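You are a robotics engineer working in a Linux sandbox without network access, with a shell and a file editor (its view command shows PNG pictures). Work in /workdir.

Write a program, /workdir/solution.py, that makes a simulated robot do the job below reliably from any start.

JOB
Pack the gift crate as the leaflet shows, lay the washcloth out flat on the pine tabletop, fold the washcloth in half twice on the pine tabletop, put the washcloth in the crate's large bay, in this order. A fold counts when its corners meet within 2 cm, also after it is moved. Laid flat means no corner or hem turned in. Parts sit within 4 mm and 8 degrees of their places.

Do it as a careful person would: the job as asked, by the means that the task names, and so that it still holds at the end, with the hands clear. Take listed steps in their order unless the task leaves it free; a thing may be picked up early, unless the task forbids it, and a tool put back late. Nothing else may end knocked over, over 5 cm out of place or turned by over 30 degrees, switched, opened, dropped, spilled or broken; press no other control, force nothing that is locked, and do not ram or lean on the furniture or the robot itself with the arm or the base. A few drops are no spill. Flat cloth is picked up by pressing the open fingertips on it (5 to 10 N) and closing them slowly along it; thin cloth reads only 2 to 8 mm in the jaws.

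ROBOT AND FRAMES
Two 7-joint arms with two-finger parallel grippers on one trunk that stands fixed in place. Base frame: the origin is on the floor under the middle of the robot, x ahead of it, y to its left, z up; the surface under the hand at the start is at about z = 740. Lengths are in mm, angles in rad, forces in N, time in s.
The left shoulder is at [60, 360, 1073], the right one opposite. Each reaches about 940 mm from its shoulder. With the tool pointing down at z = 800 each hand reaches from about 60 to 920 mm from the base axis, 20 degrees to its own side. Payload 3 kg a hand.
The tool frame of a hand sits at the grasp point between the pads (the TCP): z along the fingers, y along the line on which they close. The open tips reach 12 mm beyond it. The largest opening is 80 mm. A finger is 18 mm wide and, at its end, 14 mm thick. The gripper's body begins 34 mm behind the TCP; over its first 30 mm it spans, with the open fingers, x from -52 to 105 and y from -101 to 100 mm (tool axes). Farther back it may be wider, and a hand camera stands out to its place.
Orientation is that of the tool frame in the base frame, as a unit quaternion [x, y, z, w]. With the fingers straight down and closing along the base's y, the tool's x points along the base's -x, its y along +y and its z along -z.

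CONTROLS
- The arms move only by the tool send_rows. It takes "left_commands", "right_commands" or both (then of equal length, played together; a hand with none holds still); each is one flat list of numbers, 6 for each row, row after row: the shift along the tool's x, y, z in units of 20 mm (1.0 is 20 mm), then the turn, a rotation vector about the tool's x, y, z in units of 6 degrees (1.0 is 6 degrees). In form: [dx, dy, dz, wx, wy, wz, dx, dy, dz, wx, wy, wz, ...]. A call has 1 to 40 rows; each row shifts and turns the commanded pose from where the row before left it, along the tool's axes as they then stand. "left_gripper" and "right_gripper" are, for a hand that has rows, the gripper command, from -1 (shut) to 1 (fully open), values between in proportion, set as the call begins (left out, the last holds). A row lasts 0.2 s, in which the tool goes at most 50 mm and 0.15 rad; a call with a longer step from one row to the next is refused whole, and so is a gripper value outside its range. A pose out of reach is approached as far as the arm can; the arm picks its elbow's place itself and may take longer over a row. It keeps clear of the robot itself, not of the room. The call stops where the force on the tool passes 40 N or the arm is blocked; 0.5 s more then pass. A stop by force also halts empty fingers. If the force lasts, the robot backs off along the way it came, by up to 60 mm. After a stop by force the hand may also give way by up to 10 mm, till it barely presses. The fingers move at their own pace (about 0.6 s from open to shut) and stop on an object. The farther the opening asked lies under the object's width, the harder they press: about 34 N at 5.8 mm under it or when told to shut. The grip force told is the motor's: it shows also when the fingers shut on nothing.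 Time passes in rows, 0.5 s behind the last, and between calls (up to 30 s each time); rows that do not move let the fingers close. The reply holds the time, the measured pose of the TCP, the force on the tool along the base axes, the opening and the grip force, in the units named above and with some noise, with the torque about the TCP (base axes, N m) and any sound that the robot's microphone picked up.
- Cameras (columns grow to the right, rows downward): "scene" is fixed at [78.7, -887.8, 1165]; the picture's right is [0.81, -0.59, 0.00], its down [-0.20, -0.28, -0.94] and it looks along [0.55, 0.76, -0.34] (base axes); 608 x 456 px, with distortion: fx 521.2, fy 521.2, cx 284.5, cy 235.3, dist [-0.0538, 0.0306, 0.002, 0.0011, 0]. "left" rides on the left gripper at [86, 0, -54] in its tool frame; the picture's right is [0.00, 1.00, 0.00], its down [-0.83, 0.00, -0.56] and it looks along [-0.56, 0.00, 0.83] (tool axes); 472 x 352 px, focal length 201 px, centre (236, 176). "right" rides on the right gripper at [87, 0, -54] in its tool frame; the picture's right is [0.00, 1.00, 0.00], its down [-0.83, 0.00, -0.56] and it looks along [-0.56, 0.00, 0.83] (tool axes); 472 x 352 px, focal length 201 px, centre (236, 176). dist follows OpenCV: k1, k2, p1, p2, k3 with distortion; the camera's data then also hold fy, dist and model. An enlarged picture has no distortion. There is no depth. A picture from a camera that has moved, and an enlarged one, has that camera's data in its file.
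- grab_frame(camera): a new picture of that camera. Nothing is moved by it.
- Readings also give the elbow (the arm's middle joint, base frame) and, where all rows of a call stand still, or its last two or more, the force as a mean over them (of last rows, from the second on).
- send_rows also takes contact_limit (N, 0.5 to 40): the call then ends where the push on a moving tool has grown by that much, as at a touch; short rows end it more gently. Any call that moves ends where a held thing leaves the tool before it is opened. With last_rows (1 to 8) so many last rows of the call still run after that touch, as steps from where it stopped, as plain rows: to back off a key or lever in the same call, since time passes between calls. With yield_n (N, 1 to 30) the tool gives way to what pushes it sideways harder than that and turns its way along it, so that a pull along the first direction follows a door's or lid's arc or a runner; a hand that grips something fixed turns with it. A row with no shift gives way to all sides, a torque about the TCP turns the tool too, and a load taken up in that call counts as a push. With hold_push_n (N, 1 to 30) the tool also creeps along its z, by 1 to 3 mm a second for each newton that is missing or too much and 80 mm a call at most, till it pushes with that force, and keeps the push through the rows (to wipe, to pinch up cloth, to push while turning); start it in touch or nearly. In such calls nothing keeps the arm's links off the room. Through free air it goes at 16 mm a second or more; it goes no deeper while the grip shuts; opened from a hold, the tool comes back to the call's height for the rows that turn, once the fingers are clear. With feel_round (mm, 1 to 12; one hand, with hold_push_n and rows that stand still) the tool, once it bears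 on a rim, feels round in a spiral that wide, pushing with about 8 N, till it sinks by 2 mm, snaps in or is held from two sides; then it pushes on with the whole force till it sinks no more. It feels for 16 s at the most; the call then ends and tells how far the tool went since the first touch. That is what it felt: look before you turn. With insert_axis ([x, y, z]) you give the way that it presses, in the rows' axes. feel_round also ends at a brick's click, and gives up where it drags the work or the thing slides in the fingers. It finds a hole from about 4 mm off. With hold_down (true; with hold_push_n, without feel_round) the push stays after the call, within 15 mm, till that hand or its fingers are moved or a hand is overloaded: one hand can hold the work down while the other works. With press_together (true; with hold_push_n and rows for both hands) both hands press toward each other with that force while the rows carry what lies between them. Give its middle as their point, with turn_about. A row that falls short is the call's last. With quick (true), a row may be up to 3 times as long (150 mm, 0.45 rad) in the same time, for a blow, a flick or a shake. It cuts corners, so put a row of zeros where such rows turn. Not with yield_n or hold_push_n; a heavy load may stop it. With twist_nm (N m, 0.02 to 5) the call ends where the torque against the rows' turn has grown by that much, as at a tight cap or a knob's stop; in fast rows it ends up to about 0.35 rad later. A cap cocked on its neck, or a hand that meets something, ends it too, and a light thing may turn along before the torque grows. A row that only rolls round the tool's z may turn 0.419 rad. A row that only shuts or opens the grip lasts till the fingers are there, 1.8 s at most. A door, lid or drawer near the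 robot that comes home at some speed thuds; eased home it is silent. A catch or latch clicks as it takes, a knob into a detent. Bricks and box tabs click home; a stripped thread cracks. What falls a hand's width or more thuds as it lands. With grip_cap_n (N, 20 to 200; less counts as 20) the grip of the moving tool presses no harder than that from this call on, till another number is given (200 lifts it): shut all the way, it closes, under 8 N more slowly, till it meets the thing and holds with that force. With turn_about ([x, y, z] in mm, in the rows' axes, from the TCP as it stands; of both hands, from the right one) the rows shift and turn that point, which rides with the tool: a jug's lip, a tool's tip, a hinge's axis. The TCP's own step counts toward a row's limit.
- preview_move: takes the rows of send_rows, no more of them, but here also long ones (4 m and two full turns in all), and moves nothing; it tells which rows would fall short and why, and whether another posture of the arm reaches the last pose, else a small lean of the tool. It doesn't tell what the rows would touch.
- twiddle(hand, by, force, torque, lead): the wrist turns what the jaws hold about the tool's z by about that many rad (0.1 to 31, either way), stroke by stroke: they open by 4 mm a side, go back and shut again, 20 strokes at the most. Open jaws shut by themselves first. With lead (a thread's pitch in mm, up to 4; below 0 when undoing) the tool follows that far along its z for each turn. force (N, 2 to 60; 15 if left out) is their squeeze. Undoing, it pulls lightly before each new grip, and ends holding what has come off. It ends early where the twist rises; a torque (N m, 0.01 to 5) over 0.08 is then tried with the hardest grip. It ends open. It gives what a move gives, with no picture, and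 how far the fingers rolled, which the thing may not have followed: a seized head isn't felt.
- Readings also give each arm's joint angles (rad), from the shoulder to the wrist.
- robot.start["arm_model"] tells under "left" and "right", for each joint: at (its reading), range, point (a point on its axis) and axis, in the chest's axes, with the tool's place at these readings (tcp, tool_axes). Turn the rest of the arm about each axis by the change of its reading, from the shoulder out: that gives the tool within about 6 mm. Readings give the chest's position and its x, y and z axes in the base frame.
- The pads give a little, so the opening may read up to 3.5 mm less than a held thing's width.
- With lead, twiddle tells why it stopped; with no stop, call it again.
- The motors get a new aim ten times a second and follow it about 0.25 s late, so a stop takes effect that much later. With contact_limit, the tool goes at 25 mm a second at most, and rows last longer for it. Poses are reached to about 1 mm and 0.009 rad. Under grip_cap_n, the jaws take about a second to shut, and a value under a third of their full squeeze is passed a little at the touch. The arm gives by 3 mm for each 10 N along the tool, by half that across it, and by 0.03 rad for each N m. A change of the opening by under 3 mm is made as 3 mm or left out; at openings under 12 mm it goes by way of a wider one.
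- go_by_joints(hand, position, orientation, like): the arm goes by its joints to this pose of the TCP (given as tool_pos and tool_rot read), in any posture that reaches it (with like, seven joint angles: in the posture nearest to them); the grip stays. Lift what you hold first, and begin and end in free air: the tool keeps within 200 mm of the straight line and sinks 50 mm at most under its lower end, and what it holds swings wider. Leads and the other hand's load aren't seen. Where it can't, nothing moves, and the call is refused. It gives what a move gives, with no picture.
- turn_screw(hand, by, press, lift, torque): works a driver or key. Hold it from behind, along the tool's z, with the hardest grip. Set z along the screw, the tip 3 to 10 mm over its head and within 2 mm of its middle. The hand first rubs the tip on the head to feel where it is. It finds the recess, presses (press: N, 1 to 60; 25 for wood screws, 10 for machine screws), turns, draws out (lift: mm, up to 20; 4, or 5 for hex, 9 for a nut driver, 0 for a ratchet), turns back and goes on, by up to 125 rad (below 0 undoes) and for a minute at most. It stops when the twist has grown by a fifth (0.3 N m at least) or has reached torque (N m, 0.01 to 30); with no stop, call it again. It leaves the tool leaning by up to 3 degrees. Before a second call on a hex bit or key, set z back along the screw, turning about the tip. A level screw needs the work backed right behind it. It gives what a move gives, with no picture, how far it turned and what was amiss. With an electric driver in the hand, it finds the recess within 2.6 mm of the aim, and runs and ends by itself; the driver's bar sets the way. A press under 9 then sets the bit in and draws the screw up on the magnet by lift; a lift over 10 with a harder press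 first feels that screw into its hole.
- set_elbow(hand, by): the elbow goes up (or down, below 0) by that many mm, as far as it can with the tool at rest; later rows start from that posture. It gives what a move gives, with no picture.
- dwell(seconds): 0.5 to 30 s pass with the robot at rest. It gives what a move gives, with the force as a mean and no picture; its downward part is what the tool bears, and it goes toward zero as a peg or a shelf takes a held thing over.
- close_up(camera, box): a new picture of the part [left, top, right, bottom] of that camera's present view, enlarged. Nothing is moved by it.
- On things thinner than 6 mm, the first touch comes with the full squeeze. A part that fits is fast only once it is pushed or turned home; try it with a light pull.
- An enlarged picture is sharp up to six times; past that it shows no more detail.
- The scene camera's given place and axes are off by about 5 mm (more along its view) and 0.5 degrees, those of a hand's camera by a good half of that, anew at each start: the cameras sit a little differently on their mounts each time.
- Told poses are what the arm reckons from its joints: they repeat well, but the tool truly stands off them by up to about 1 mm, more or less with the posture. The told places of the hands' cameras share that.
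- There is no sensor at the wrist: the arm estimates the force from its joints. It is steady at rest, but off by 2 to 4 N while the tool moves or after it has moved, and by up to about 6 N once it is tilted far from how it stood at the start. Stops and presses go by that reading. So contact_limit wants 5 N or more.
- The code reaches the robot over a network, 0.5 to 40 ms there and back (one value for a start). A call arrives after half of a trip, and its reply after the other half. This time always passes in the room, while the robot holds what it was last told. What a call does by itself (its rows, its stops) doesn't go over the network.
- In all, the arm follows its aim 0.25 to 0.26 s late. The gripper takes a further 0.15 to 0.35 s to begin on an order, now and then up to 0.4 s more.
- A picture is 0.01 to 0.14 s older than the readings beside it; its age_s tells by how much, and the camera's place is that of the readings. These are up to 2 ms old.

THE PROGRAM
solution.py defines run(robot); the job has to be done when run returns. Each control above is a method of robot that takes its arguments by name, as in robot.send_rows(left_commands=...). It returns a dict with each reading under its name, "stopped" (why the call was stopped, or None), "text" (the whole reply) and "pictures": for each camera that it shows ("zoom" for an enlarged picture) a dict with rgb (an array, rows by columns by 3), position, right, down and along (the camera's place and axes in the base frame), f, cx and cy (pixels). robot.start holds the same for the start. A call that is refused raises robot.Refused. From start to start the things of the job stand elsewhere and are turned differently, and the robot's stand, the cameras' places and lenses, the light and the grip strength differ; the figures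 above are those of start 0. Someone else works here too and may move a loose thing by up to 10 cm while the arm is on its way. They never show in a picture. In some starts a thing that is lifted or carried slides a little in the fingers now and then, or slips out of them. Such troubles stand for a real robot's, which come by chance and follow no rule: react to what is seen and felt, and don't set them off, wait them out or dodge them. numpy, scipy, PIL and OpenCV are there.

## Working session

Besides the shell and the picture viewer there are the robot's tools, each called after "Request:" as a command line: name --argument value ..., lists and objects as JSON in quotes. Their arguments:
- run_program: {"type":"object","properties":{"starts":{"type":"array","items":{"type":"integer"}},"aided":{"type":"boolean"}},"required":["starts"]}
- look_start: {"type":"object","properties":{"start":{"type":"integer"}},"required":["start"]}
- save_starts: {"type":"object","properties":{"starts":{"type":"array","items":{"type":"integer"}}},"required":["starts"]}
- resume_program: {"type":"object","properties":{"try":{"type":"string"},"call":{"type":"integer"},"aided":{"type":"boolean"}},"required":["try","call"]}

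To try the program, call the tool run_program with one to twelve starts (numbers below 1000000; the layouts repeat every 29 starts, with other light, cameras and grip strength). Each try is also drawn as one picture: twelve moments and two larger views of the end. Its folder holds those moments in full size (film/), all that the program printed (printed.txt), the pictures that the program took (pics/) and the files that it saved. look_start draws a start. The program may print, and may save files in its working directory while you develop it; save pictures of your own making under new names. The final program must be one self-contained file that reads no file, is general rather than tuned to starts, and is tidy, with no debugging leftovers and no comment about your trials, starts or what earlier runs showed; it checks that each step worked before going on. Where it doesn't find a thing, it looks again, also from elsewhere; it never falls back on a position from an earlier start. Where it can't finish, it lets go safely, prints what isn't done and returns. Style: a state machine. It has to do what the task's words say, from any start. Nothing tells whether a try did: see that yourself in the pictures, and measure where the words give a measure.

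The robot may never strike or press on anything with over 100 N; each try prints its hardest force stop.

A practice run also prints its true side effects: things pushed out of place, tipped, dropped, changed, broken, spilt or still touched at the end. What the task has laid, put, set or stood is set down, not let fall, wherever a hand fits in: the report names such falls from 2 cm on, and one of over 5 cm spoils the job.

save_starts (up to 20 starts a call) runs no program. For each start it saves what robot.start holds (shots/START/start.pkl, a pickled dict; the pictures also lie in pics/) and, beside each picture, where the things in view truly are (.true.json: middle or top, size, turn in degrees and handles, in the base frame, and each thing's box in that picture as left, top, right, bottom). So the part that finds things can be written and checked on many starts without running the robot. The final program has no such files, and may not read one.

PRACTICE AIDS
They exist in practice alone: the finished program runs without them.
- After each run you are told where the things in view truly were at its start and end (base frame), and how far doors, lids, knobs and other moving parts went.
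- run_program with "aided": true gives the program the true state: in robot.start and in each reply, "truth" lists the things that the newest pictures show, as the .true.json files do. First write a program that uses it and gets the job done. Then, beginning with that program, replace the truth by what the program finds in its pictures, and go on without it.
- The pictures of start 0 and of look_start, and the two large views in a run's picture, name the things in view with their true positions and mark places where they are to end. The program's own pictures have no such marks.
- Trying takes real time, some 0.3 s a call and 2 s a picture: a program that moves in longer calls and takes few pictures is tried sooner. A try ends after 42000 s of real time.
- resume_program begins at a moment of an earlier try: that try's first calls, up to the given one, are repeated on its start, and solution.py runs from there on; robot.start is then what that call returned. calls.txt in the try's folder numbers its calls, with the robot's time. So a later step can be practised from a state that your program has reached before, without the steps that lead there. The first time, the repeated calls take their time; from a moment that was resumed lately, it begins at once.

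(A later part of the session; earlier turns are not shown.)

View /workdir/tmp/a.png

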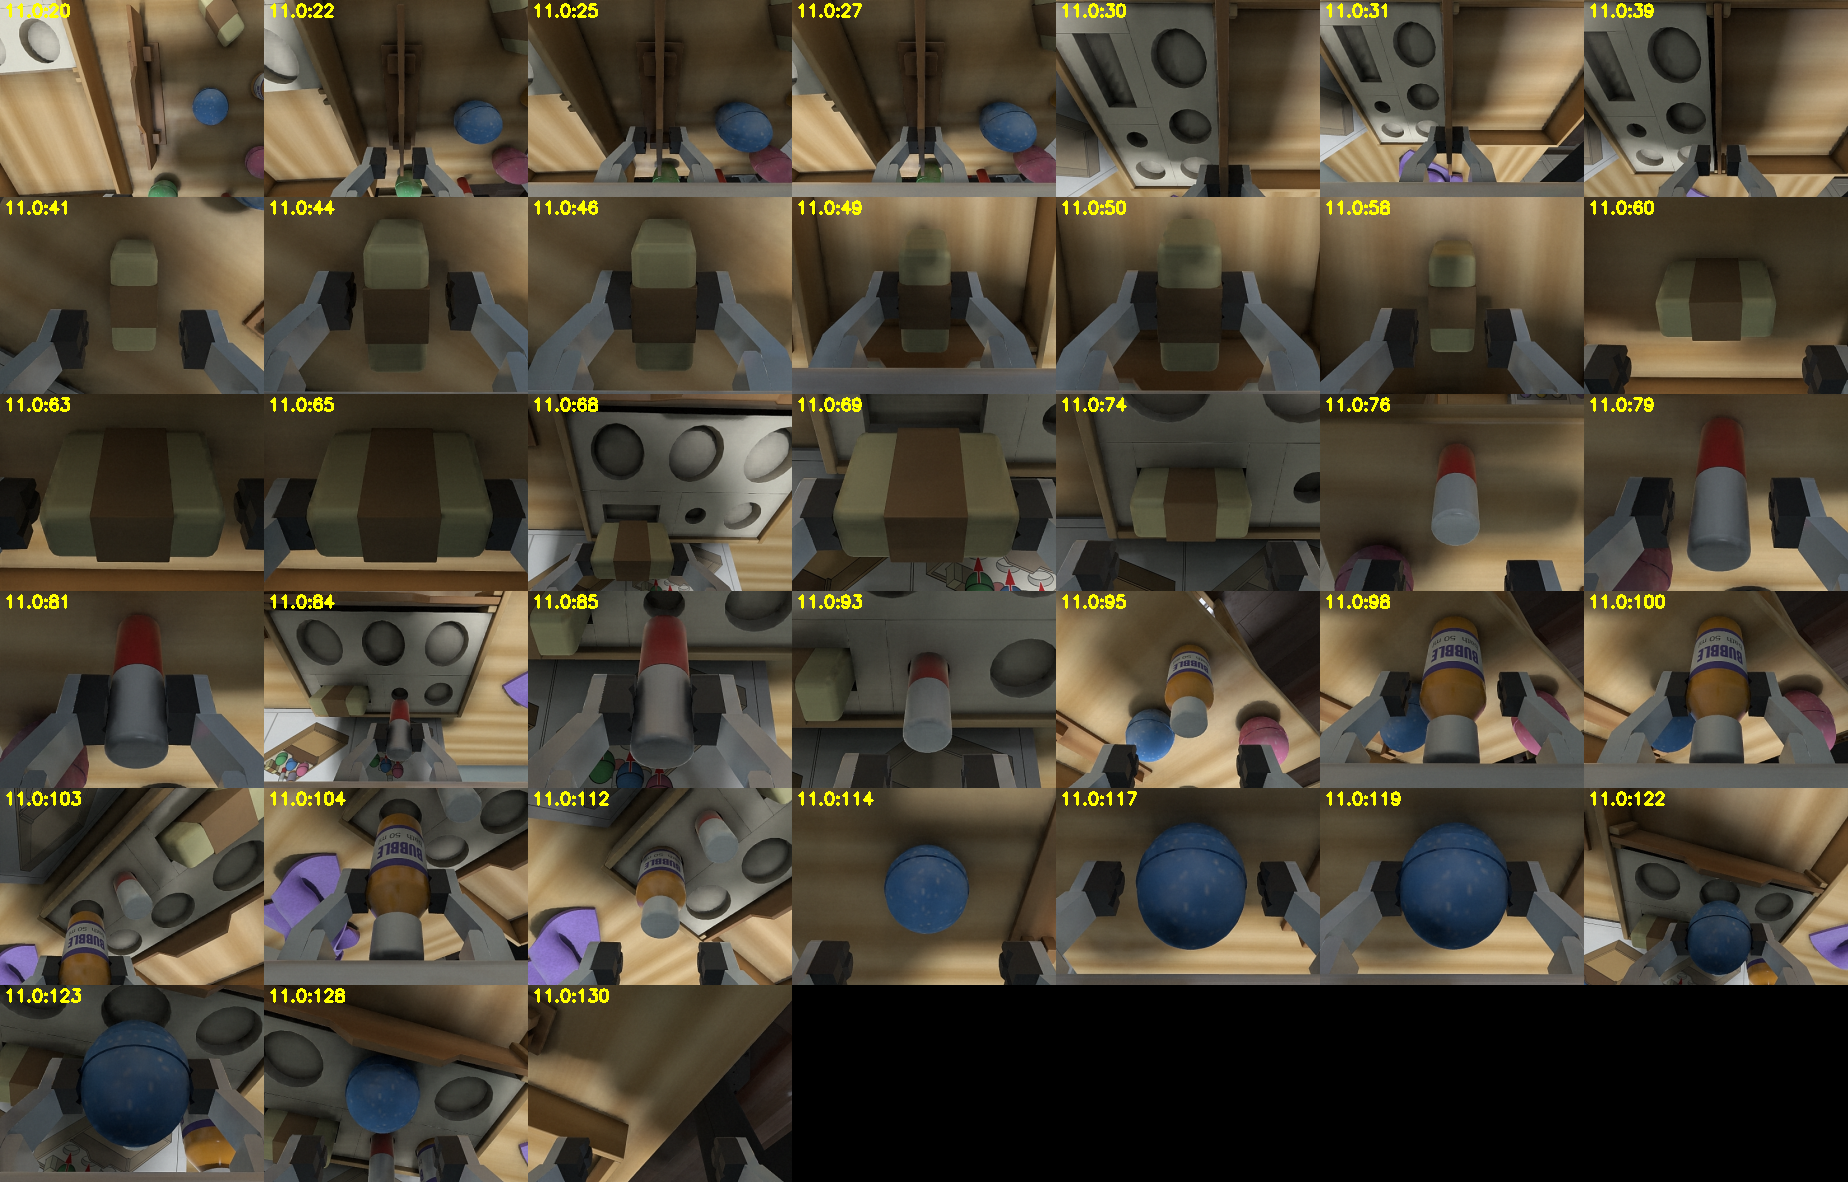

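```bash
cd /workdir && wc -l src/*.py dev/*.py
```

```text
  275 src/a_base.py
  188 src/b_see.py
  327 src/c_things.py
   81 src/d_plan.py
  122 src/e_scene.py
  139 src/f_pack.py
   38 dev/base0.py
   17 dev/g1.py
   17 dev/g2.py
   24 dev/g3.py
   31 dev/g4.py
   32 dev/g5.py
   27 dev/g6.py
   10 dev/g7.py
   20 dev/g8.py
   11 dev/g9.py
   17 dev/geo.py
   47 dev/trace.py
   18 dev/util.py
   77 dev/x1.py
   32 dev/x2.py
   30 dev/x3.py
   61 dev/x4.py
   32 dev/x5.py
   24 dev/x6.py
   60 dev/xlib.py
 1757 total
```

```bash
cd /workdir && cat src/a_base.py src/b_see.py
```

```text
import itertools

import cv2
import numpy as np
from scipy import ndimage
from scipy.optimize import least_squares
from scipy.spatial.transform import Rotation

HANDS = ("left", "right")
SHOULDER = {"left": np.array([60.0, 360.0, 1073.0]), "right": np.array([60.0, -360.0, 1073.0])}
TABLE_Z = 740.0
TIP = 12.0                      # fingertips beyond the TCP
CAMERA = np.array([86.0, 0.0, -54.0])   # in the tool frame
WRIST_REACH = 706.0             # shoulder to wrist, a little short of the straight arm
WRIST_ROLL = (-3.648, 2.077)    # range of the last joint
DOWN = np.diag([-1.0, 1.0, -1.0])
UP = np.array([0.0, 0.0, 1.0])


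class Trouble(Exception):
    """A step did not work; the state machine decides whether to try it again."""


# ---------------------------------------------------------------- geometry

def other(hand):
    return HANDS[hand == "left"]


def unit(v):
    return np.asarray(v, float) / max(np.linalg.norm(v), 1e-9)


def wrap(angle, period=360.0):
    return (angle + period / 2) % period - period / 2


def bearing(v):
    return float(np.degrees(np.arctan2(v[1], v[0])))


def heading(angle):
    return np.array([np.cos(np.radians(angle)), np.sin(np.radians(angle))])


def about_z(angle):
    return Rotation.from_euler("z", angle, degrees=True).as_matrix()


def at(xy, height):
    """The point that lies so high above the tabletop."""
    return np.array([xy[0], xy[1], TABLE_Z + height])


class Pose:
    """A tool pose: position, yaw from the straight-down stance, and the way the fingers lean (degrees)."""

    def __init__(self, pos, yaw=0.0, lean=(0.0, 0.0)):
        self.pos, self.yaw, self.lean = np.array(pos, float), float(yaw), np.array(lean, float)

    @classmethod
    def from_matrix(cls, pos, rot, yaw_near):
        lean = unit(rot[:2, 2]) * np.degrees(np.arccos(np.clip(-rot[2, 2], -1, 1)))
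        turn = cls(pos, 0, lean).tilt.T @ rot @ DOWN
        return cls(pos, yaw_near + wrap(bearing(turn[:, 0]) - yaw_near), lean)

    @property
    def tilt(self):
        return Rotation.from_rotvec(np.radians([self.lean[1], -self.lean[0], 0])).as_matrix()

    @property
    def rot(self):
        return self.tilt @ about_z(self.yaw) @ DOWN

    def shifted(self, by):
        return Pose(self.pos + np.pad(np.asarray(by, float), (0, 3 - len(by))), self.yaw, self.lean)

    def raised_to(self, height):
        return Pose(at(self.pos, height), self.yaw, self.lean)

    def toward(self, other, share):
        return Pose(self.pos + (other.pos - self.pos) * share, self.yaw + (other.yaw - self.yaw) * share,
                    self.lean + (other.lean - self.lean) * share)

    def place(self, points):
        """Points of the tool frame in the base frame."""
        return np.asarray(points, float) @ self.rot.T + self.pos


def yaw_range(hand, pos, margin=14.0):
    """The yaws that the wrist allows at a place."""
    out = bearing(np.asarray(pos)[:2] - SHOULDER[hand][:2])
    low, high = np.degrees(WRIST_ROLL) if hand == "left" else -np.degrees(WRIST_ROLL[::-1])
    return out + low + margin, out + high - margin


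def allowed_yaws(hand, pos, yaw, period=360.0):
    low, high = yaw_range(hand, pos)
    return list(np.arange(low + (yaw - low) % period, high, period))


def reach_left(hand, pose):
    """How much farther the arm could stretch at this pose; below zero it is out of reach."""
    along = pose.rot[:, 2]
    flange = pose.pos - 207.0 * along - SHOULDER[hand]
    return WRIST_REACH - np.linalg.norm(flange - 88.0 * unit(flange - along * (flange @ along)))


def leaned_to_reach(hand, pose, most=50.0):
    """The pose with the fingers leaned away from the shoulder just as far as the reach needs."""
    out = unit((pose.pos - SHOULDER[hand])[:2])
    leaned = (Pose(pose.pos, pose.yaw, pose.lean + out * angle) for angle in np.arange(0.0, most + 1, 2.0))
    return max(leaned, key=lambda p: min(reach_left(hand, p), 0.0))


def viewing_pose(hand, target, yaw, distance, pitch=0.0):
    """A pose in reach from which the hand's camera has the target in the clear part of its picture."""
    out = unit((target - SHOULDER[hand])[:2])
    sight = CAMERA + distance * unit([-0.33, 0.0, 0.95])
    poses = (Pose(target, yaw, heading(yaw) * pitch + out * angle) for angle in range(0, 50, 2))
    return max((pose.shifted(-pose.rot @ sight) for pose in poses), key=lambda pose: min(reach_left(hand, pose), 8.0))


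class View:
    """A picture with its camera."""

    def __init__(self, picture, mount=None):
        self.rgb = picture["rgb"]
        self.f, self.centre = picture["f"], np.array([picture["cx"], picture["cy"]]) - 0.5
        self.told_pos = np.array(picture["position"], float)
        axes = np.column_stack([picture[k] for k in ("right", "down", "along")])
        self.told_axes = Rotation.from_matrix(axes).as_matrix()
        self.correct(np.zeros(6) if mount is None else mount)

    def correct(self, mount):
        """Apply the camera's error on its mount: a shift and a turn in its own axes."""
        self.pos = self.told_pos + self.told_axes @ mount[:3]
        self.axes = self.told_axes @ Rotation.from_rotvec(mount[3:]).as_matrix()

    def pixels(self, points):
        seen = (np.asarray(points, float) - self.pos) @ self.axes
        return seen[..., :2] / np.maximum(seen[..., 2:], 1e-3) * self.f + self.centre

    def rays(self, pixels):
        flat = (np.asarray(pixels, float) - self.centre) / self.f
        rays = np.concatenate([flat, np.ones_like(flat[..., :1])], -1) @ self.axes.T
        return rays / np.linalg.norm(rays, axis=-1, keepdims=True)

    def on_level(self, pixels, height):
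        rays = self.rays(pixels)
        return self.pos + rays * (TABLE_Z + height - self.pos[2]) / np.minimum(rays[..., 2:], -1e-3)

    def shows(self, points, margin=0.0):
        px = self.pixels(points)
        return np.all((px >= margin) & (px <= np.array(self.rgb.shape[1::-1]) - 1 - margin), -1)

    def behind_fingers(self, points):
        """Whether the points lie in the part of the picture that the hand itself takes up."""
        seen = (np.asarray(points, float) - self.pos) @ self.axes
        return seen[..., 1] > 0.2 * seen[..., 2]

    @staticmethod
    def read(image, pixels):
        px = np.clip(pixels, -1e4, 1e4).astype(np.float32)
        return cv2.remap(image, px[..., 0], px[..., 1], cv2.INTER_LINEAR, borderMode=cv2.BORDER_REPLICATE)

    def sample(self, points, image=None):
        return self.read(self.rgb if image is None else image, self.pixels(points))


class Grid:
    """A raster over the table: rows run along x, columns along y."""

    def __init__(self, low, high, step=1.0):
        self.low, self.step = np.array(low, float), step
        self.xy = np.stack(np.meshgrid(*(np.arange(a, b, step) for a, b in zip(low, high)), indexing="ij"), -1)

    def level(self, height):
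        return np.concatenate([self.xy, np.full_like(self.xy[..., :1], TABLE_Z + height)], -1)

    def to_table(self, cells):
        """OpenCV's (column, row) as (x, y)."""
        return np.asarray(cells, float)[..., ::-1] * self.step + self.low

    def read(self, image, xy):
        cells = np.moveaxis((np.asarray(xy, float) - self.low) / self.step, -1, 0)
        return ndimage.map_coordinates(image.astype(np.float32), cells.reshape(2, -1), order=1).reshape(cells.shape[1:])


# ---------------------------------------------------------------- the robot

class Arms:
    """The robot's controls in terms of poses in the base frame."""

    def __init__(self, robot):
        self.robot, self.now = robot, robot.start
        self.mount = {hand: np.zeros(6) for hand in HANDS}

    def pose(self, hand):
        pos = np.array(self.now[hand + "_tool_pos"])
        roll = np.degrees(self.now[hand + "_joint angles"][6])
        near = bearing(pos - SHOULDER[hand]) + (roll if hand == "left" else -roll)
        return Pose.from_matrix(pos, Rotation.from_quat(self.now[hand + "_tool_rot"]).as_matrix(), near)

    def gap(self, hand):
        return self.now[hand + "_finger_gap"]

    def force(self, hand):
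        return np.array(self.now.get(hand + "_mean force", self.now[hand + "_wrist_force"]))

    def send(self, rows, gap=None, **options):
        """Play rows for one hand or both; returns why the call was stopped, if it was."""
        for hand, own in rows.items():
            options[hand + "_commands"] = [float(v) for v in np.ravel(own)]
            opening = gap.get(hand) if isinstance(gap, dict) else gap
            if opening is not None:
                options[hand + "_gripper"] = float(np.clip(opening / 40.0 - 1, -1, 1))
        self.now = self.robot.send_rows(**options)
        return self.now["stopped"] or ("out of reach" if "out of reach" in self.now["text"] else None)

    def wait(self, hands, rows=1, **options):
        return self.send({hand: np.zeros((rows, 6)) for hand in ([hands] if hands in HANDS else hands)}, **options)

    def move(self, paths, step=46.0, rest=0, **options):
        """Lead the hands in step through their waypoints; `step` is mm a row, for all legs or for each."""
        paths = {hand: [path] if isinstance(path, Pose) else list(path) for hand, path in paths.items()}
        legs = max(map(len, paths.values()))
        paths = {hand: [self.pose(hand)] + path + path[-1:] * (legs - len(path)) for hand, path in paths.items()}
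        poses = {hand: [] for hand in paths}
        for leg, length in enumerate(np.broadcast_to(step, legs)):
            ends = [path[leg:leg + 2] for path in paths.values()]
            count = int(np.ceil(max(max(np.linalg.norm(b.pos - a.pos) / length, 0.1,
                                        (abs(b.yaw - a.yaw) + np.linalg.norm(b.lean - a.lean)) / 8.4)
                                    for a, b in ends)))
            for hand, (a, b) in zip(paths, ends):
                poses[hand] += [a.toward(b, (k + 1) / count) for k in range(count)]
        poses = {hand: own + own[-1:] * rest for hand, own in poses.items()}
        for first in range(0, max(map(len, poses.values())), 40):
            stopped = self.send({hand: self.rows(hand, own[first:first + 40]) for hand, own in poses.items()},
                                **options)
            if stopped:
                return stopped
        return None

    def rows(self, hand, poses):
        rows = []
        for a, b in itertools.pairwise([self.pose(hand)] + poses):
            shift = a.rot.T @ (b.pos - a.pos)
            turn = Rotation.from_matrix(a.rot.T @ b.rot).as_rotvec()
            shift *= min(1.0, 49.5 / max(np.linalg.norm(shift), 1e-9))
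            turn *= min(1.0, 0.149 / max(np.linalg.norm(turn), 1e-9))
            rows.append(np.round(np.r_[shift / 20.0, np.degrees(turn) / 6.0], 6))
        return rows

    def look(self, hand, points=None, margin=6.0):
        """A picture from a hand's camera, enlarged to the given points if there are any."""
        if points is None:
            return View(self.robot.grab_frame(camera=hand)["pictures"][hand], self.mount[hand])
        whole = self.camera_at(hand, self.pose(hand))
        size = np.array(whole.rgb.shape[1::-1])
        px = whole.pixels(points)
        low = np.clip(px.min(0) - margin, 0, size - 24)
        high = np.clip(px.max(0) + margin, low + 24, size)
        reply = self.robot.close_up(camera=hand, box=[int(v) for v in np.r_[low, high]])
        return View(reply["pictures"]["zoom"], self.mount[hand])

    def camera_at(self, hand, pose):
        """Where a hand's camera would be, with the tool at this pose."""
        start = self.robot.start
        view = View(start["pictures"][hand])
        turn = pose.rot @ Rotation.from_quat(start[hand + "_tool_rot"]).as_matrix().T
        view.told_pos = pose.pos + turn @ (view.told_pos - start[hand + "_tool_pos"])
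        view.told_axes = turn @ view.told_axes
        view.correct(self.mount[hand])
        return view


# ---------------------------------------------------------------- seeing edges

def strokes(corners, length=4.0, closed=False, trim=0.0):
    """A line through the corners, cut into short strokes (n x 2 x 3); `trim` is left out at each corner."""
    corners = np.asarray(corners, float)
    cut = []
    for a, b in itertools.pairwise(np.vstack([corners, corners[:1]]) if closed else corners):
        a, b = a + unit(b - a) * trim, b - unit(b - a) * trim
        cut += itertools.pairwise(np.linspace(a, b, int(np.linalg.norm(b - a) / length + 1.99)))
    return np.array(cut)


def ring(xy, radius, height, count=28, start=0.0, sweep=360.0):
    """Strokes along a level circle, counter-clockwise."""
    radius /= np.cos(np.radians(sweep / count / 2))
    points = np.r_[xy, height] + radius * np.pad(heading(start + np.linspace(0, sweep, count + 1)).T, ((0, 0), (0, 1)))
    return np.stack([points[:-1], points[1:]], 1)


def rectangle(xy, half, height):
    """The corners of a level rectangle, counter-clockwise."""
    return np.c_[np.add(xy, np.multiply(half, [(1, 1), (-1, 1), (-1, -1), (1, -1)])), [height] * 4]


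def placed(points, spot):
    """Points of a thing's own frame, with the thing at the spot (x, y, yaw, height of its foot)."""
    return np.asarray(points, float) @ about_z(spot[2]).T + at(spot, spot[3])


def own_frame(points, spot):
    return (np.asarray(points, float) - at(spot, spot[3])) @ about_z(spot[2])


class Edges:
    """Where a picture shows an edge near each stroke of an outline.

    In an image of one channel the edge has to rise to the stroke's right; in one of several any change counts.
    """

    def __init__(self, view, image, outline, reach):
        self.view = view
        ends = view.pixels(outline)
        along = ends[:, 1] - ends[:, 0]
        self.normal = along[:, ::-1] * [-1, 1] / np.maximum(np.linalg.norm(along, axis=1, keepdims=True), 1e-6)
        self.scale = (outline.mean(1) - view.pos) @ view.axes[:, 2] / view.f
        blur = max(0.3, 0.7 * np.median(self.scale))
        step = blur / 2
        offsets = np.arange(-np.ceil(reach / step) - 5, np.ceil(reach / step) + 6) * step
        across = self.normal[:, None] * (offsets / self.scale[:, None])[..., None]
        profile = np.mean([view.read(image, (ends[:, 0] + along * share)[:, None] + across)
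                           for share in (0.1, 0.3, 0.5, 0.7, 0.9)], 0)
        slope = ndimage.gaussian_filter1d(profile, 2.0, axis=1, order=1) / step
        slope = np.linalg.norm(slope, axis=2) if slope.ndim == 3 else slope
        peaks = (slope[:, 5:-5] >= slope[:, 4:-6]) & (slope[:, 5:-5] > slope[:, 6:-4]) & (slope[:, 5:-5] > 0)
        best = 5 + np.argmax(slope[:, 5:-5] * peaks * (1 - 0.4 * (offsets[5:-5] / reach) ** 2), 1)
        before, peak, after = (slope[np.arange(len(best)), best + k] for k in (-1, 0, 1))
        shift = offsets[best] + step * np.clip((after - before) / (2 * np.maximum(2 * peak - before - after, 1e-9)), -1, 1)
        self.pixels = ends.mean(1) + self.normal * (shift / self.scale)[:, None]
        self.open = view.shows(outline.mean(1), 3.0)
        self.strength = np.where(peaks.any(1) & self.open, peak, 0.0)
        self.weight = np.minimum(1.0, self.strength / (np.percentile(self.strength[self.open], 70) + 1e-9)
                                 ) if self.open.any() else self.strength

    def misses(self, outline):
        """How far (mm) each stroke lies from its edge."""
        return np.sum((self.view.pixels(outline.mean(1)) - self.pixels) * self.normal, 1) * self.scale

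    def hits(self, outline, within):
        return (np.abs(self.misses(outline)) < within) & (self.weight > 0.2)


def fit_outline(sights, place, guess, reaches, leeway):
    """Lay outlines on the edges in pictures.

    Each sight is (view, image, outline); place(parameters, view, outline) puts the outline in the base frame, and
    `leeway` is how far each parameter may stray. Returns them and the share of strokes that found their edge.
    """
    found = guess = np.array(guess, float)
    sights = [sight for sight in sights if len(sight[2]) >= 8]
    if not sights:
        return found, 0.0
    for reach in reaches:
        edges = [(Edges(view, image, place(found, view, own), reach), own) for view, image, own in sights]

        def misfit(trial):
            misses = np.concatenate([e.misses(place(trial, e.view, own)) for e, own in edges]) / (reach / 4)
            damped = np.sign(misses) * np.sqrt(np.log1p(misses ** 2)) * np.concatenate([e.weight for e, _ in edges])
            return np.r_[damped, (trial - guess) / leeway]

        found = least_squares(misfit, found, x_scale=leeway, max_nfev=15).x
    hits = sum(e.hits(place(found, e.view, own), reaches[-1] / 2).sum() for e, own in edges)
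    return found, hits / max(sum(e.open.sum() for e, _ in edges), 12)


def fit_spot(sights, spot, reaches, leeway):
    """Like fit_outline, for a thing that stands level."""
    found, share = fit_outline(sights, lambda trial, view, own: placed(own, np.r_[trial, spot[3]]),
                               spot[:3], reaches, leeway)
    return np.r_[found, spot[3]], share


# ---------------------------------------------------------------- seeing colours and shapes

def brightness(view):
    return view.rgb.astype(np.float32).mean(2)


def tones(view, blur=0.5):
    """Per pixel: lightness, redness and blueness as logarithms; the last two hardly change in shadow."""
    red, green, blue = np.moveaxis(np.log(cv2.GaussianBlur(view.rgb.astype(np.float32), (0, 0), blur) + 6), -1, 0)
    return np.dstack([0.6 * green, 2 * (red - green), blue - green])


def ramp(values, low, high):
    return np.clip((values - low) / (high - low), 0, 1).astype(np.float32)


def colours(view, white):
    """How well each pixel matches each colour of the job, from 0 to 1; `white` is the camera's tone for white."""
    _, redness, blueness = np.moveaxis(tones(view, 1.0) - white, -1, 0)
    rosy = redness / 2 + 0.55 * blueness        # zero for white and for pine of any shade
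    lit = ramp(brightness(view), 10, 22)
    unclipped = ramp(view.rgb.max(2).astype(float), 252, 244)
    return {
        "green": ramp(rosy, -0.2, -0.35) * ramp(blueness, 0.05, -0.05) * lit,
        "blue": ramp(blueness, 0.08, 0.18) * ramp(redness, -0.2, -0.4) * lit,
        "pink": ramp(rosy, 0.2, 0.35) * ramp(blueness, 0.0, 0.08) * ramp(redness / 2 - blueness, -0.02, 0.06) * lit,
        "red": ramp(rosy, 0.25, 0.45) * ramp(blueness, 0.0, -0.08) * lit,
        "orange": ramp(blueness, -0.5, -0.65) * ramp(rosy, 0.1, 0.04) * lit,
        "white": ramp(np.hypot(redness / 2, blueness), 0.16, 0.07) * lit,
        "pale": ramp(rosy, -0.01, -0.08) * ramp(rosy, -0.35, -0.22) * ramp(blueness, 0.0, -0.1) * lit
                * ramp(redness, 0.5, 0.35) * (0.6 + 0.4 * unclipped),
        "brown": ramp(rosy, 0.04, 0.1) * ramp(blueness, -0.25, -0.42) * lit,
        "pine": ramp(np.abs(rosy), 0.15, 0.09) * ramp(blueness, -0.14, -0.22) * unclipped + (1 - unclipped) * 0.8,
    }


def edge_directions(image, softness):
    """The gradient of a raster along x and y, with all but the faintest edges brought to the same strength."""
    slopes = np.stack([ndimage.gaussian_filter(image, 0.9, order=order) for order in ((1, 0), (0, 1))], -1)
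    return slopes / (np.linalg.norm(slopes, axis=-1, keepdims=True) + softness)


def mosaic(views, images, points):
    """The mean of what the views show at the points."""
    shown = [view.shows(points) & ~view.behind_fingers(points) for view in views]
    total = sum(view.sample(points, image) * own for view, image, own in zip(views, images, shown))
    return (total / np.maximum(sum(shown), 1)).astype(np.float32)


def match(grid, layers, radius, yaws, allowed=True):
    """The x, y and yaw at which a pattern fits best, and its score.

    Each layer is a raster and a function that gives its weights at points of the pattern's own frame.
    """
    cells = np.ceil(radius / grid.step)
    own = Grid([-cells * grid.step] * 2, [(cells + 0.5) * grid.step] * 2, grid.step)
    scores = np.array([sum(cv2.filter2D(raster, -1, weights(own.xy @ about_z(yaw)[:2, :2]).astype(np.float32),
                                        borderType=cv2.BORDER_CONSTANT) for raster, weights in layers)
                       for yaw in yaws]) * allowed
    turn, *cell = np.unravel_index(np.argmax(scores), scores.shape)
    return np.r_[grid.xy[tuple(cell)], yaws[turn]], float(scores.max())


def box_distance(points, half, rounding=0.0):
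    over = np.abs(points) - np.asarray(half) + rounding
    return np.linalg.norm(np.maximum(over, 0), axis=-1) + np.minimum(over.max(-1), 0) - rounding


def patch(half, rounding, between, weight):
    """Weights that average over the band lying `between` two distances from a rounded rectangle."""
    def weights(xy):
        distance = box_distance(xy, half, rounding)
        inside = (distance >= between[0]) & (distance <= between[1])
        return weight * inside / inside.sum()
    return weights


def disc(inner, outer, weight):
    return patch((0, 0), 0, (inner, outer), weight)


def border(places, values):
    """The place at which the values rise most sharply, and by how much."""
    rise = ndimage.gaussian_filter1d(values, 1.5, order=1) * 1.5 * np.sqrt(2 * np.pi)
    return float(places[np.argmax(rise)]), float(rise.max())
```

```bash
cd /workdir && cat src/c_things.py
```

```text
# ---------------------------------------------------------------- bodies that may be in the way

class Solid:
    """An upright box on the table, with its corners rounded and its top domed as far as told."""

    def __init__(self, spot, middle, half, top, rounding=0.0, dome=0.0):
        self.spot, self.middle, self.half, self.top, self.rounding, self.dome = spot, middle, half, top, rounding, dome

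    def distance(self, points):
        own = own_frame(points, self.spot)
        aside = box_distance(own[..., :2] - self.middle, self.half, self.rounding) + self.dome
        above = own[..., 2] - self.top + self.dome
        return np.hypot(np.maximum(aside, 0), np.maximum(above, 0)) + np.minimum(np.maximum(aside, above), 0) - self.dome


class Table:
    """The tabletop, by its near, right and left edges."""

    def __init__(self, near, right, left):
        self.near, self.right, self.left = near, right, left

    def distance(self, points):
        return points[..., 2] - TABLE_Z

    def holds(self, xy):
        return (xy[..., 0] > self.near) & (xy[..., 1] > self.right) & (xy[..., 1] < self.left)


class Leaflet:
    """The sheet that leans back behind the crate."""
    SLANT, HEIGHT = 0.506, 265.0

    def __init__(self, foot, left_end):
        self.foot, self.left_end = foot, left_end

    def distance(self, points):
        height = points[..., 2] - TABLE_Z
        before = (self.foot + self.SLANT * height - points[..., 0]) / np.hypot(1, self.SLANT)
        return np.maximum.reduce([before, points[..., 1] - self.left_end, height - self.HEIGHT])


class Gripper:
    """A hand as boxes in its tool frame: three for each finger, then body, camera, camera arm and wrist."""

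    def __init__(self, pose, gap):
        finger = np.array([[(-9, 0, -7), (9, 14.5, TIP)], [(-10, 4, -20), (10, 21, -7)], [(-11, 4, -34), (11, 27, -20)]])
        finger += [0, gap / 2, 0]
        rest = [[(-45, -102, -126), (36, 102, -34)], [(67, -17, -73), (105, 17, -35)],
                [(30, -8, -100), (70, 8, -55)], [(-60, -60, -260), (60, 60, -126)]]
        self.pose, self.boxes = pose, np.sort(np.vstack([finger, finger * [1, -1, 1], rest]), 1)

    def distance(self, points):
        own = (points - self.pose.pos) @ self.pose.rot
        return np.min([box_distance(own - box.mean(0), (box[1] - box[0]) / 2) for box in self.boxes], 0)

    def skin(self):
        """Points all over the hand, in the tool frame."""
        points = []
        for low, high in self.boxes:
            spacing = min(high - low) / 3.5
            inside = np.array(list(itertools.product(*(np.linspace(a, b, int((b - a) / spacing) + 2)
                                                       for a, b in zip(low, high)))))
            points.append(inside[np.any((inside == low)[:, :2], 1) | np.any(inside == high, 1)])
        return np.vstack(points)


def clearance(points, bodies):
    return np.min([body.distance(points) for body in bodies], 0)


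def in_sight(view, outline, spot, bodies):
    """The strokes of an outline that none of the bodies hides."""
    if not bodies:
        return outline
    points = placed(outline.mean(1), spot)
    back = view.pos - points
    far = np.linalg.norm(back, axis=1, keepdims=True)
    shares = (4.0 + np.linspace(0, 1, 40) * np.minimum(far - 44.0, 160.0)) / far
    return outline[clearance(points[:, None] + back[:, None] * shares[..., None], bodies).min(1) > 1.0]


# ---------------------------------------------------------------- the parts

class Part:
    """A thing to be packed. Its own frame stands in the middle of its foot."""
    grips = ()          # (yaw of the hand from the part's, width in the jaws, cost)
    yaws = (0.0,)       # the turns to try when looking for it
    mouth = 35.0        # height at which its place in the crate begins
    least_score = 0.4

    def __init__(self, name, seat):
        self.name, self.seat = name, np.array(seat, float)
        self.spot, self.packed = None, False

    def find(self, views, palettes, grid, floor=0.0, allowed=True):
        """Where the part's colours show best on the grid, or None."""
        layers = [(mosaic(views, [palette[colour] for palette in palettes], grid.level(floor + height)), weights)
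                  for height, colour, weights in self.pattern()]
        found, score = match(grid, layers, self.radius + 14, self.yaws, allowed)
        return np.r_[found, floor] if score > self.least_score else None

    def sight(self, view, spot, bodies=()):
        return view, tones(view), in_sight(view, self.outline(own_frame(view.pos, spot)), spot, bodies)

    def measure(self, views, spot, bodies=(), reaches=(5.0, 2.5, 1.2)):
        leeway = (8.0, 8.0, 10.0 if len(self.yaws) > 1 else 1e-3)
        return fit_spot([self.sight(view, spot, bodies) for view in views], spot, reaches, leeway)

    def hull(self, margin=0.0):
        """Points round its foot and its top."""
        return np.vstack([strokes(rectangle((0, 0), np.add(self.half, margin), height), 8.0, closed=True)[:, 0]
                          for height in (0, self.height)])


class RoundPart(Part):
    barrels = ()        # (radius, from, to) of its upright walls
    marks = ()          # (radius, height) of the lines that run round it

    @property
    def half(self):
        return self.radius, self.radius

    @property
    def grips(self):
        return [(yaw, 2 * self.radius, 0.0) for yaw in range(0, 360, 15)]

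    def solids(self, spot):
        return [Solid(spot, (0, 0), (radius, radius), top, radius) for radius, _, top in self.barrels]

    def outline(self, eye):
        toward, far = bearing(eye), np.linalg.norm(eye[:2])
        lines = [ring((0, 0), self.barrels[-1][0] - 0.3, self.height, 20)]
        if far > 2 * self.radius:
            lines += [ring((0, 0), radius, height, 10, toward - 65, 130) for radius, height in self.marks]
            for (radius, low, high), side in itertools.product(self.barrels, (-1, 1)):
                flank = radius * heading(toward + side * np.degrees(np.arccos(radius / far)))
                lines.append(strokes([np.r_[flank, low], np.r_[flank, high]], 5.0, trim=2.0))
        return np.vstack(lines)


class Bottle(RoundPart):
    radius, height, grip_height = 17.0, 84.0, 54.0
    barrels = (17.0, 0.0, 60.0), (11.2, 70.0, 84.0)
    marks = (17.0, 0.5), (17.0, 14.0), (17.0, 48.0)

    def pattern(self):
        return (84, "white", disc(0, 9, 0.6)), (84, "white", disc(15, 20, -0.4)), (62, "orange", disc(11, 16, 0.6))


class Balm(RoundPart):
    radius, height, grip_height = 9.7, 58.0, 46.0
    barrels = (9.5, 0.0, 32.0), (9.7, 32.0, 58.0)
    marks = (9.5, 0.3), (9.7, 32.0)

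    def pattern(self):
        return ((58, "white", disc(0, 8, 0.8)), (58, "white", disc(13, 19, -0.8)), (8, "red", disc(0, 9, 0.6)),
                (50, "orange", disc(11, 18, -0.6)))


class Ball(RoundPart):
    radius, height, grip_height = 24.0, 51.0, 31.5

    def __init__(self, colour, seat):
        super().__init__(colour + " ball", seat)
        self.colour = colour

    def pattern(self):
        return (25.5, self.colour, disc(0, 21, 1.0)), (25.5, self.colour, disc(28, 36, -0.8))

    def solids(self, spot):
        return [Solid(spot, (0, 0), self.half, self.height, self.radius, 23.0)]

    def outline(self, eye):
        middle = UP * self.height / 2
        back, far = unit(eye - middle), np.linalg.norm(eye - middle)
        aside = unit(np.cross(UP + [1e-3, 0, 0], back))
        circle = ring((0, 0), self.radius * np.sqrt(1 - (self.radius / far) ** 2), self.radius ** 2 / far, 36)
        return middle + circle @ np.array([aside, np.cross(back, aside), back])


class Soap(Part):
    half, radius, height, grip_height = (28.0, 12.0), 30.0, 40.0, 34.0
    grips = (0, 24.0, 0.0), (180, 24.0, 0.0), (90, 56.0, 4.0), (270, 56.0, 4.0)
    yaws = tuple(range(0, 180, 10))
    least_score = 0.25
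    BAND, EDGE = 12.0, 3.0

    def pattern(self):
        return ((40, "pale", patch((26, 10), 0, (-99, 0), 1.85)), (40, "pale", patch((10, 10), 0, (-99, 0), -1.3)),
                (40, "pale", patch(self.half, 0, (2, 8), -0.7)))

    def solids(self, spot):
        return [Solid(spot, (0, 0), self.half, self.height, self.EDGE)]

    def outline(self, eye):
        core = np.vstack([rectangle((0, 0), np.subtract(self.half, self.EDGE), height)
                          for height in (self.EDGE, self.height - self.EDGE)])
        lines = [silhouette(core, eye, self.EDGE)]
        face = np.sign(eye[1]) * self.half[1]
        for x in (-self.BAND, self.BAND):
            lines.append(strokes([(x, -10, self.height), (x, 10, self.height)], 2.5))
            if abs(eye[1]) > 0.3 * eye[2]:
                lines.append(strokes([(x, face, 3), (x, face, self.height - 3)]))
        return np.vstack(lines)


class Divider(Part):
    half, radius, height, grip_height = (97.0, 2.5), 97.0, 52.0, 46.0
    grips = (0, 5.0, 0.0), (180, 5.0, 0.0)
    yaws = tuple(range(-90, 90, 3))
    mouth = 40.0
    least_score = 0.25
    REST = 5.0          # how high its rest holds it
    PROFILE = (97, 0), (97, 32), (40, 32), (28, 52), (-28, 52), (-40, 32), (-97, 32), (-97, 0)

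    def pattern(self):
        return ((12, "brown", patch((96, 2), 0, (-99, 0), 0.3)), (27, "brown", patch((96, 2), 0, (-99, 0), 0.5)),
                (47, "brown", patch((30, 2), 0, (-99, 0), 0.2)), (16, "brown", patch((85, 12), 0, (15, 23), -0.7)))

    def solids(self, spot):
        return [Solid(spot, (0, 0), (half, 2.5), top) for half, top in ((97, 32), (38, 42), (32, 52))]

    def outline(self, eye):
        """From the side its near face shows; from above, its top with the bends of the tab."""
        def face(y, profile):
            return strokes([(x, y, z) for x, z in profile], trim=1.5)

        if abs(eye[1]) > 0.1 * eye[2]:
            return face(2.5 * np.sign(eye[1]), self.PROFILE)
        top = (np.array(self.PROFILE) * [np.sign(eye[0]), 1])[1:7]
        bends = [strokes([(x, -1.8, z), (x, 1.8, z)], 0.6) for x, z in top[[0, 1, 2, 3, 5]]]
        return np.vstack([face(-2.5, top[:4]), face(2.5, top[:4])] + bends)


def silhouette(corners, eye, rounding):
    """The outline of a convex body with rounded edges, from the corners of its core."""
    flat = (corners[:, :2] - eye[:2]) / (eye[2] - corners[:, 2:])
    line = strokes(corners[cv2.convexHull(flat.astype(np.float32), returnPoints=False)[:, 0]], closed=True)
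    outward = np.cross(line[:, 1] - line[:, 0], eye - line[:, 0])
    return line + rounding * (outward / np.linalg.norm(outward, axis=1, keepdims=True))[:, None]


def leaflet_parts():
    """The parts in the leaflet's order, each with its seat in the crate's frame (x, y, yaw, height of its foot)."""
    return [Divider("divider", (32, 0, 90, 5)),
            Soap("soap", (128, -52, 90, 21)), Balm("lip balm", (128, 16, 0, 21)), Bottle("bottle", (128, 66, 0, 21)),
            Ball("blue", (68, 0, 0, 21)), Ball("green", (68, -63, 0, 21)), Ball("pink", (68, 63, 0, 21))]


# ---------------------------------------------------------------- the crate

class Crate:
    """The crate with its white insert; x runs from the large bay to the insert."""
    HALF, INNER, RIM, FLOOR, INSERT = (164.0, 104.0), (158.0, 98.0), 40.0, 5.0, 35.0
    BAY, BAY_HALF = (-64.5, 0.0), (92.5, 97.0)
    POCKETS = {Soap: ((13.0, 29.0), 0.0), Balm: ((10.5, 10.5), 10.5), Bottle: ((18.0, 18.0), 18.0),
               Ball: ((21.25, 21.25), 21.25)}

    def __init__(self, parts):
        self.parts, self.spot = parts, None

    def pockets(self):
        """Middle, half size and rounding of the pockets that are still empty."""
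        return [(part.seat[:2], *self.POCKETS[type(part)]) for part in self.parts
                if type(part) in self.POCKETS and not part.packed]

    def spot_of(self, seat):
        return np.r_[placed(np.r_[seat[:2], 0.0], self.spot)[:2], self.spot[2] + seat[2], seat[3]]

    def insert_hull(self):
        return placed(rectangle((92, 0), (76, 108), self.RIM), self.spot)

    def solids(self):
        walls = [((x, 0), (3, 104)) for x in (-161, 161)] + [((0, y), (164, 3)) for y in (-101, 101)]
        return ([Solid(self.spot, middle, half, self.RIM) for middle, half in walls]
                + [Solid(self.spot, (99, 0), (60, 98), self.INSERT)]
                + [Solid(self.spot, (32, y), (7.5, 3.5), 38.0) for y in (-94.5, 94.5)])

    def contents(self):
        return [solid for part in self.parts if part.packed for solid in part.solids(self.spot_of(part.seat))]

    def find(self, view, grid):
        """Where the insert shows best on the grid, or None."""
        points = grid.level(self.INSERT)
        shown = (view.shows(points, 2.0) & ~view.behind_fingers(points))[..., None]
        tone = view.sample(points, tones(view))
        rims, rand = edge_directions(tone[..., 0], 0.01) * shown, edge_directions(-tone[..., 2], 0.02) * shown

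        def across(shapes, axis):
            def weights(xy):
                distance = np.min([box_distance(xy - middle, half, rounding) for middle, half, rounding in shapes], 0)
                near = np.exp(-0.5 * (distance / grid.step) ** 2)
                return near * np.gradient(distance, grid.step, axis=axis) / near.sum()
            return weights

        pairs = [(rand, [((98, 0), (58, 96), 0.0)])] + ([(rims, self.pockets())] if self.pockets() else [])
        layers = [(np.float32(edges[..., axis]), across(shapes, axis)) for edges, shapes in pairs for axis in (0, 1)]
        found, score = match(grid, layers, 190.0, np.arange(-30.0, 31.0, 2.0))
        return np.r_[found, 0.0] if score > 0.2 * len(pairs) else None

    def sight(self, view, spot, bodies=()):
        """The edges at which a bright top meets a darker wall or pocket."""
        lines = [ring(middle, rounding, self.INSERT, int(1.4 * rounding)) if rounding
                 else strokes(rectangle(middle, half, self.INSERT), closed=True, trim=2.0)
                 for middle, half, rounding in self.pockets()]
        walls = np.vstack([strokes(rectangle((0, 0), self.INNER, self.RIM - 0.3), 10.0, closed=True, trim=4.0),
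                           strokes(rectangle((0, 0), self.HALF, self.RIM - 0.3)[::-1], 10.0, closed=True, trim=4.0)])
        back = own_frame(view.pos, spot) - walls[:, 0]
        along = (walls[:, 1] - walls[:, 0]) / np.linalg.norm(walls[:, 1] - walls[:, 0], axis=1, keepdims=True)
        lines.append(walls[np.cross(along, back)[:, 2] > 0.25 * back[:, 2]])
        return view, brightness(view), in_sight(view, np.vstack(lines), spot, bodies)

    def measure(self, view, spot, bodies=(), reaches=(5.0, 2.5, 1.2)):
        return fit_spot([self.sight(view, spot, bodies)], spot, reaches, (8.0, 8.0, 4.0))

    def calibrate(self, views, bodies):
        """From views all round the insert: the crate's spot, the camera's error on its mount, and the fit's share."""
        def place(trial, view, own):
            view.correct(trial[3:])
            return placed(own, np.r_[trial[:3], 0.0])

        sights = [self.sight(view, self.spot, own) for view, own in zip(views, bodies)]
        found, share = fit_outline(sights, place, np.r_[self.spot[:3], np.zeros(6)], (10, 10, 6, 4, 2, 1.2, 1.2),
                                   np.r_[30.0, 30.0, 10.0, [5.0] * 3, [0.01] * 3])
        return np.r_[found[:3], 0.0], found[3:], share
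```

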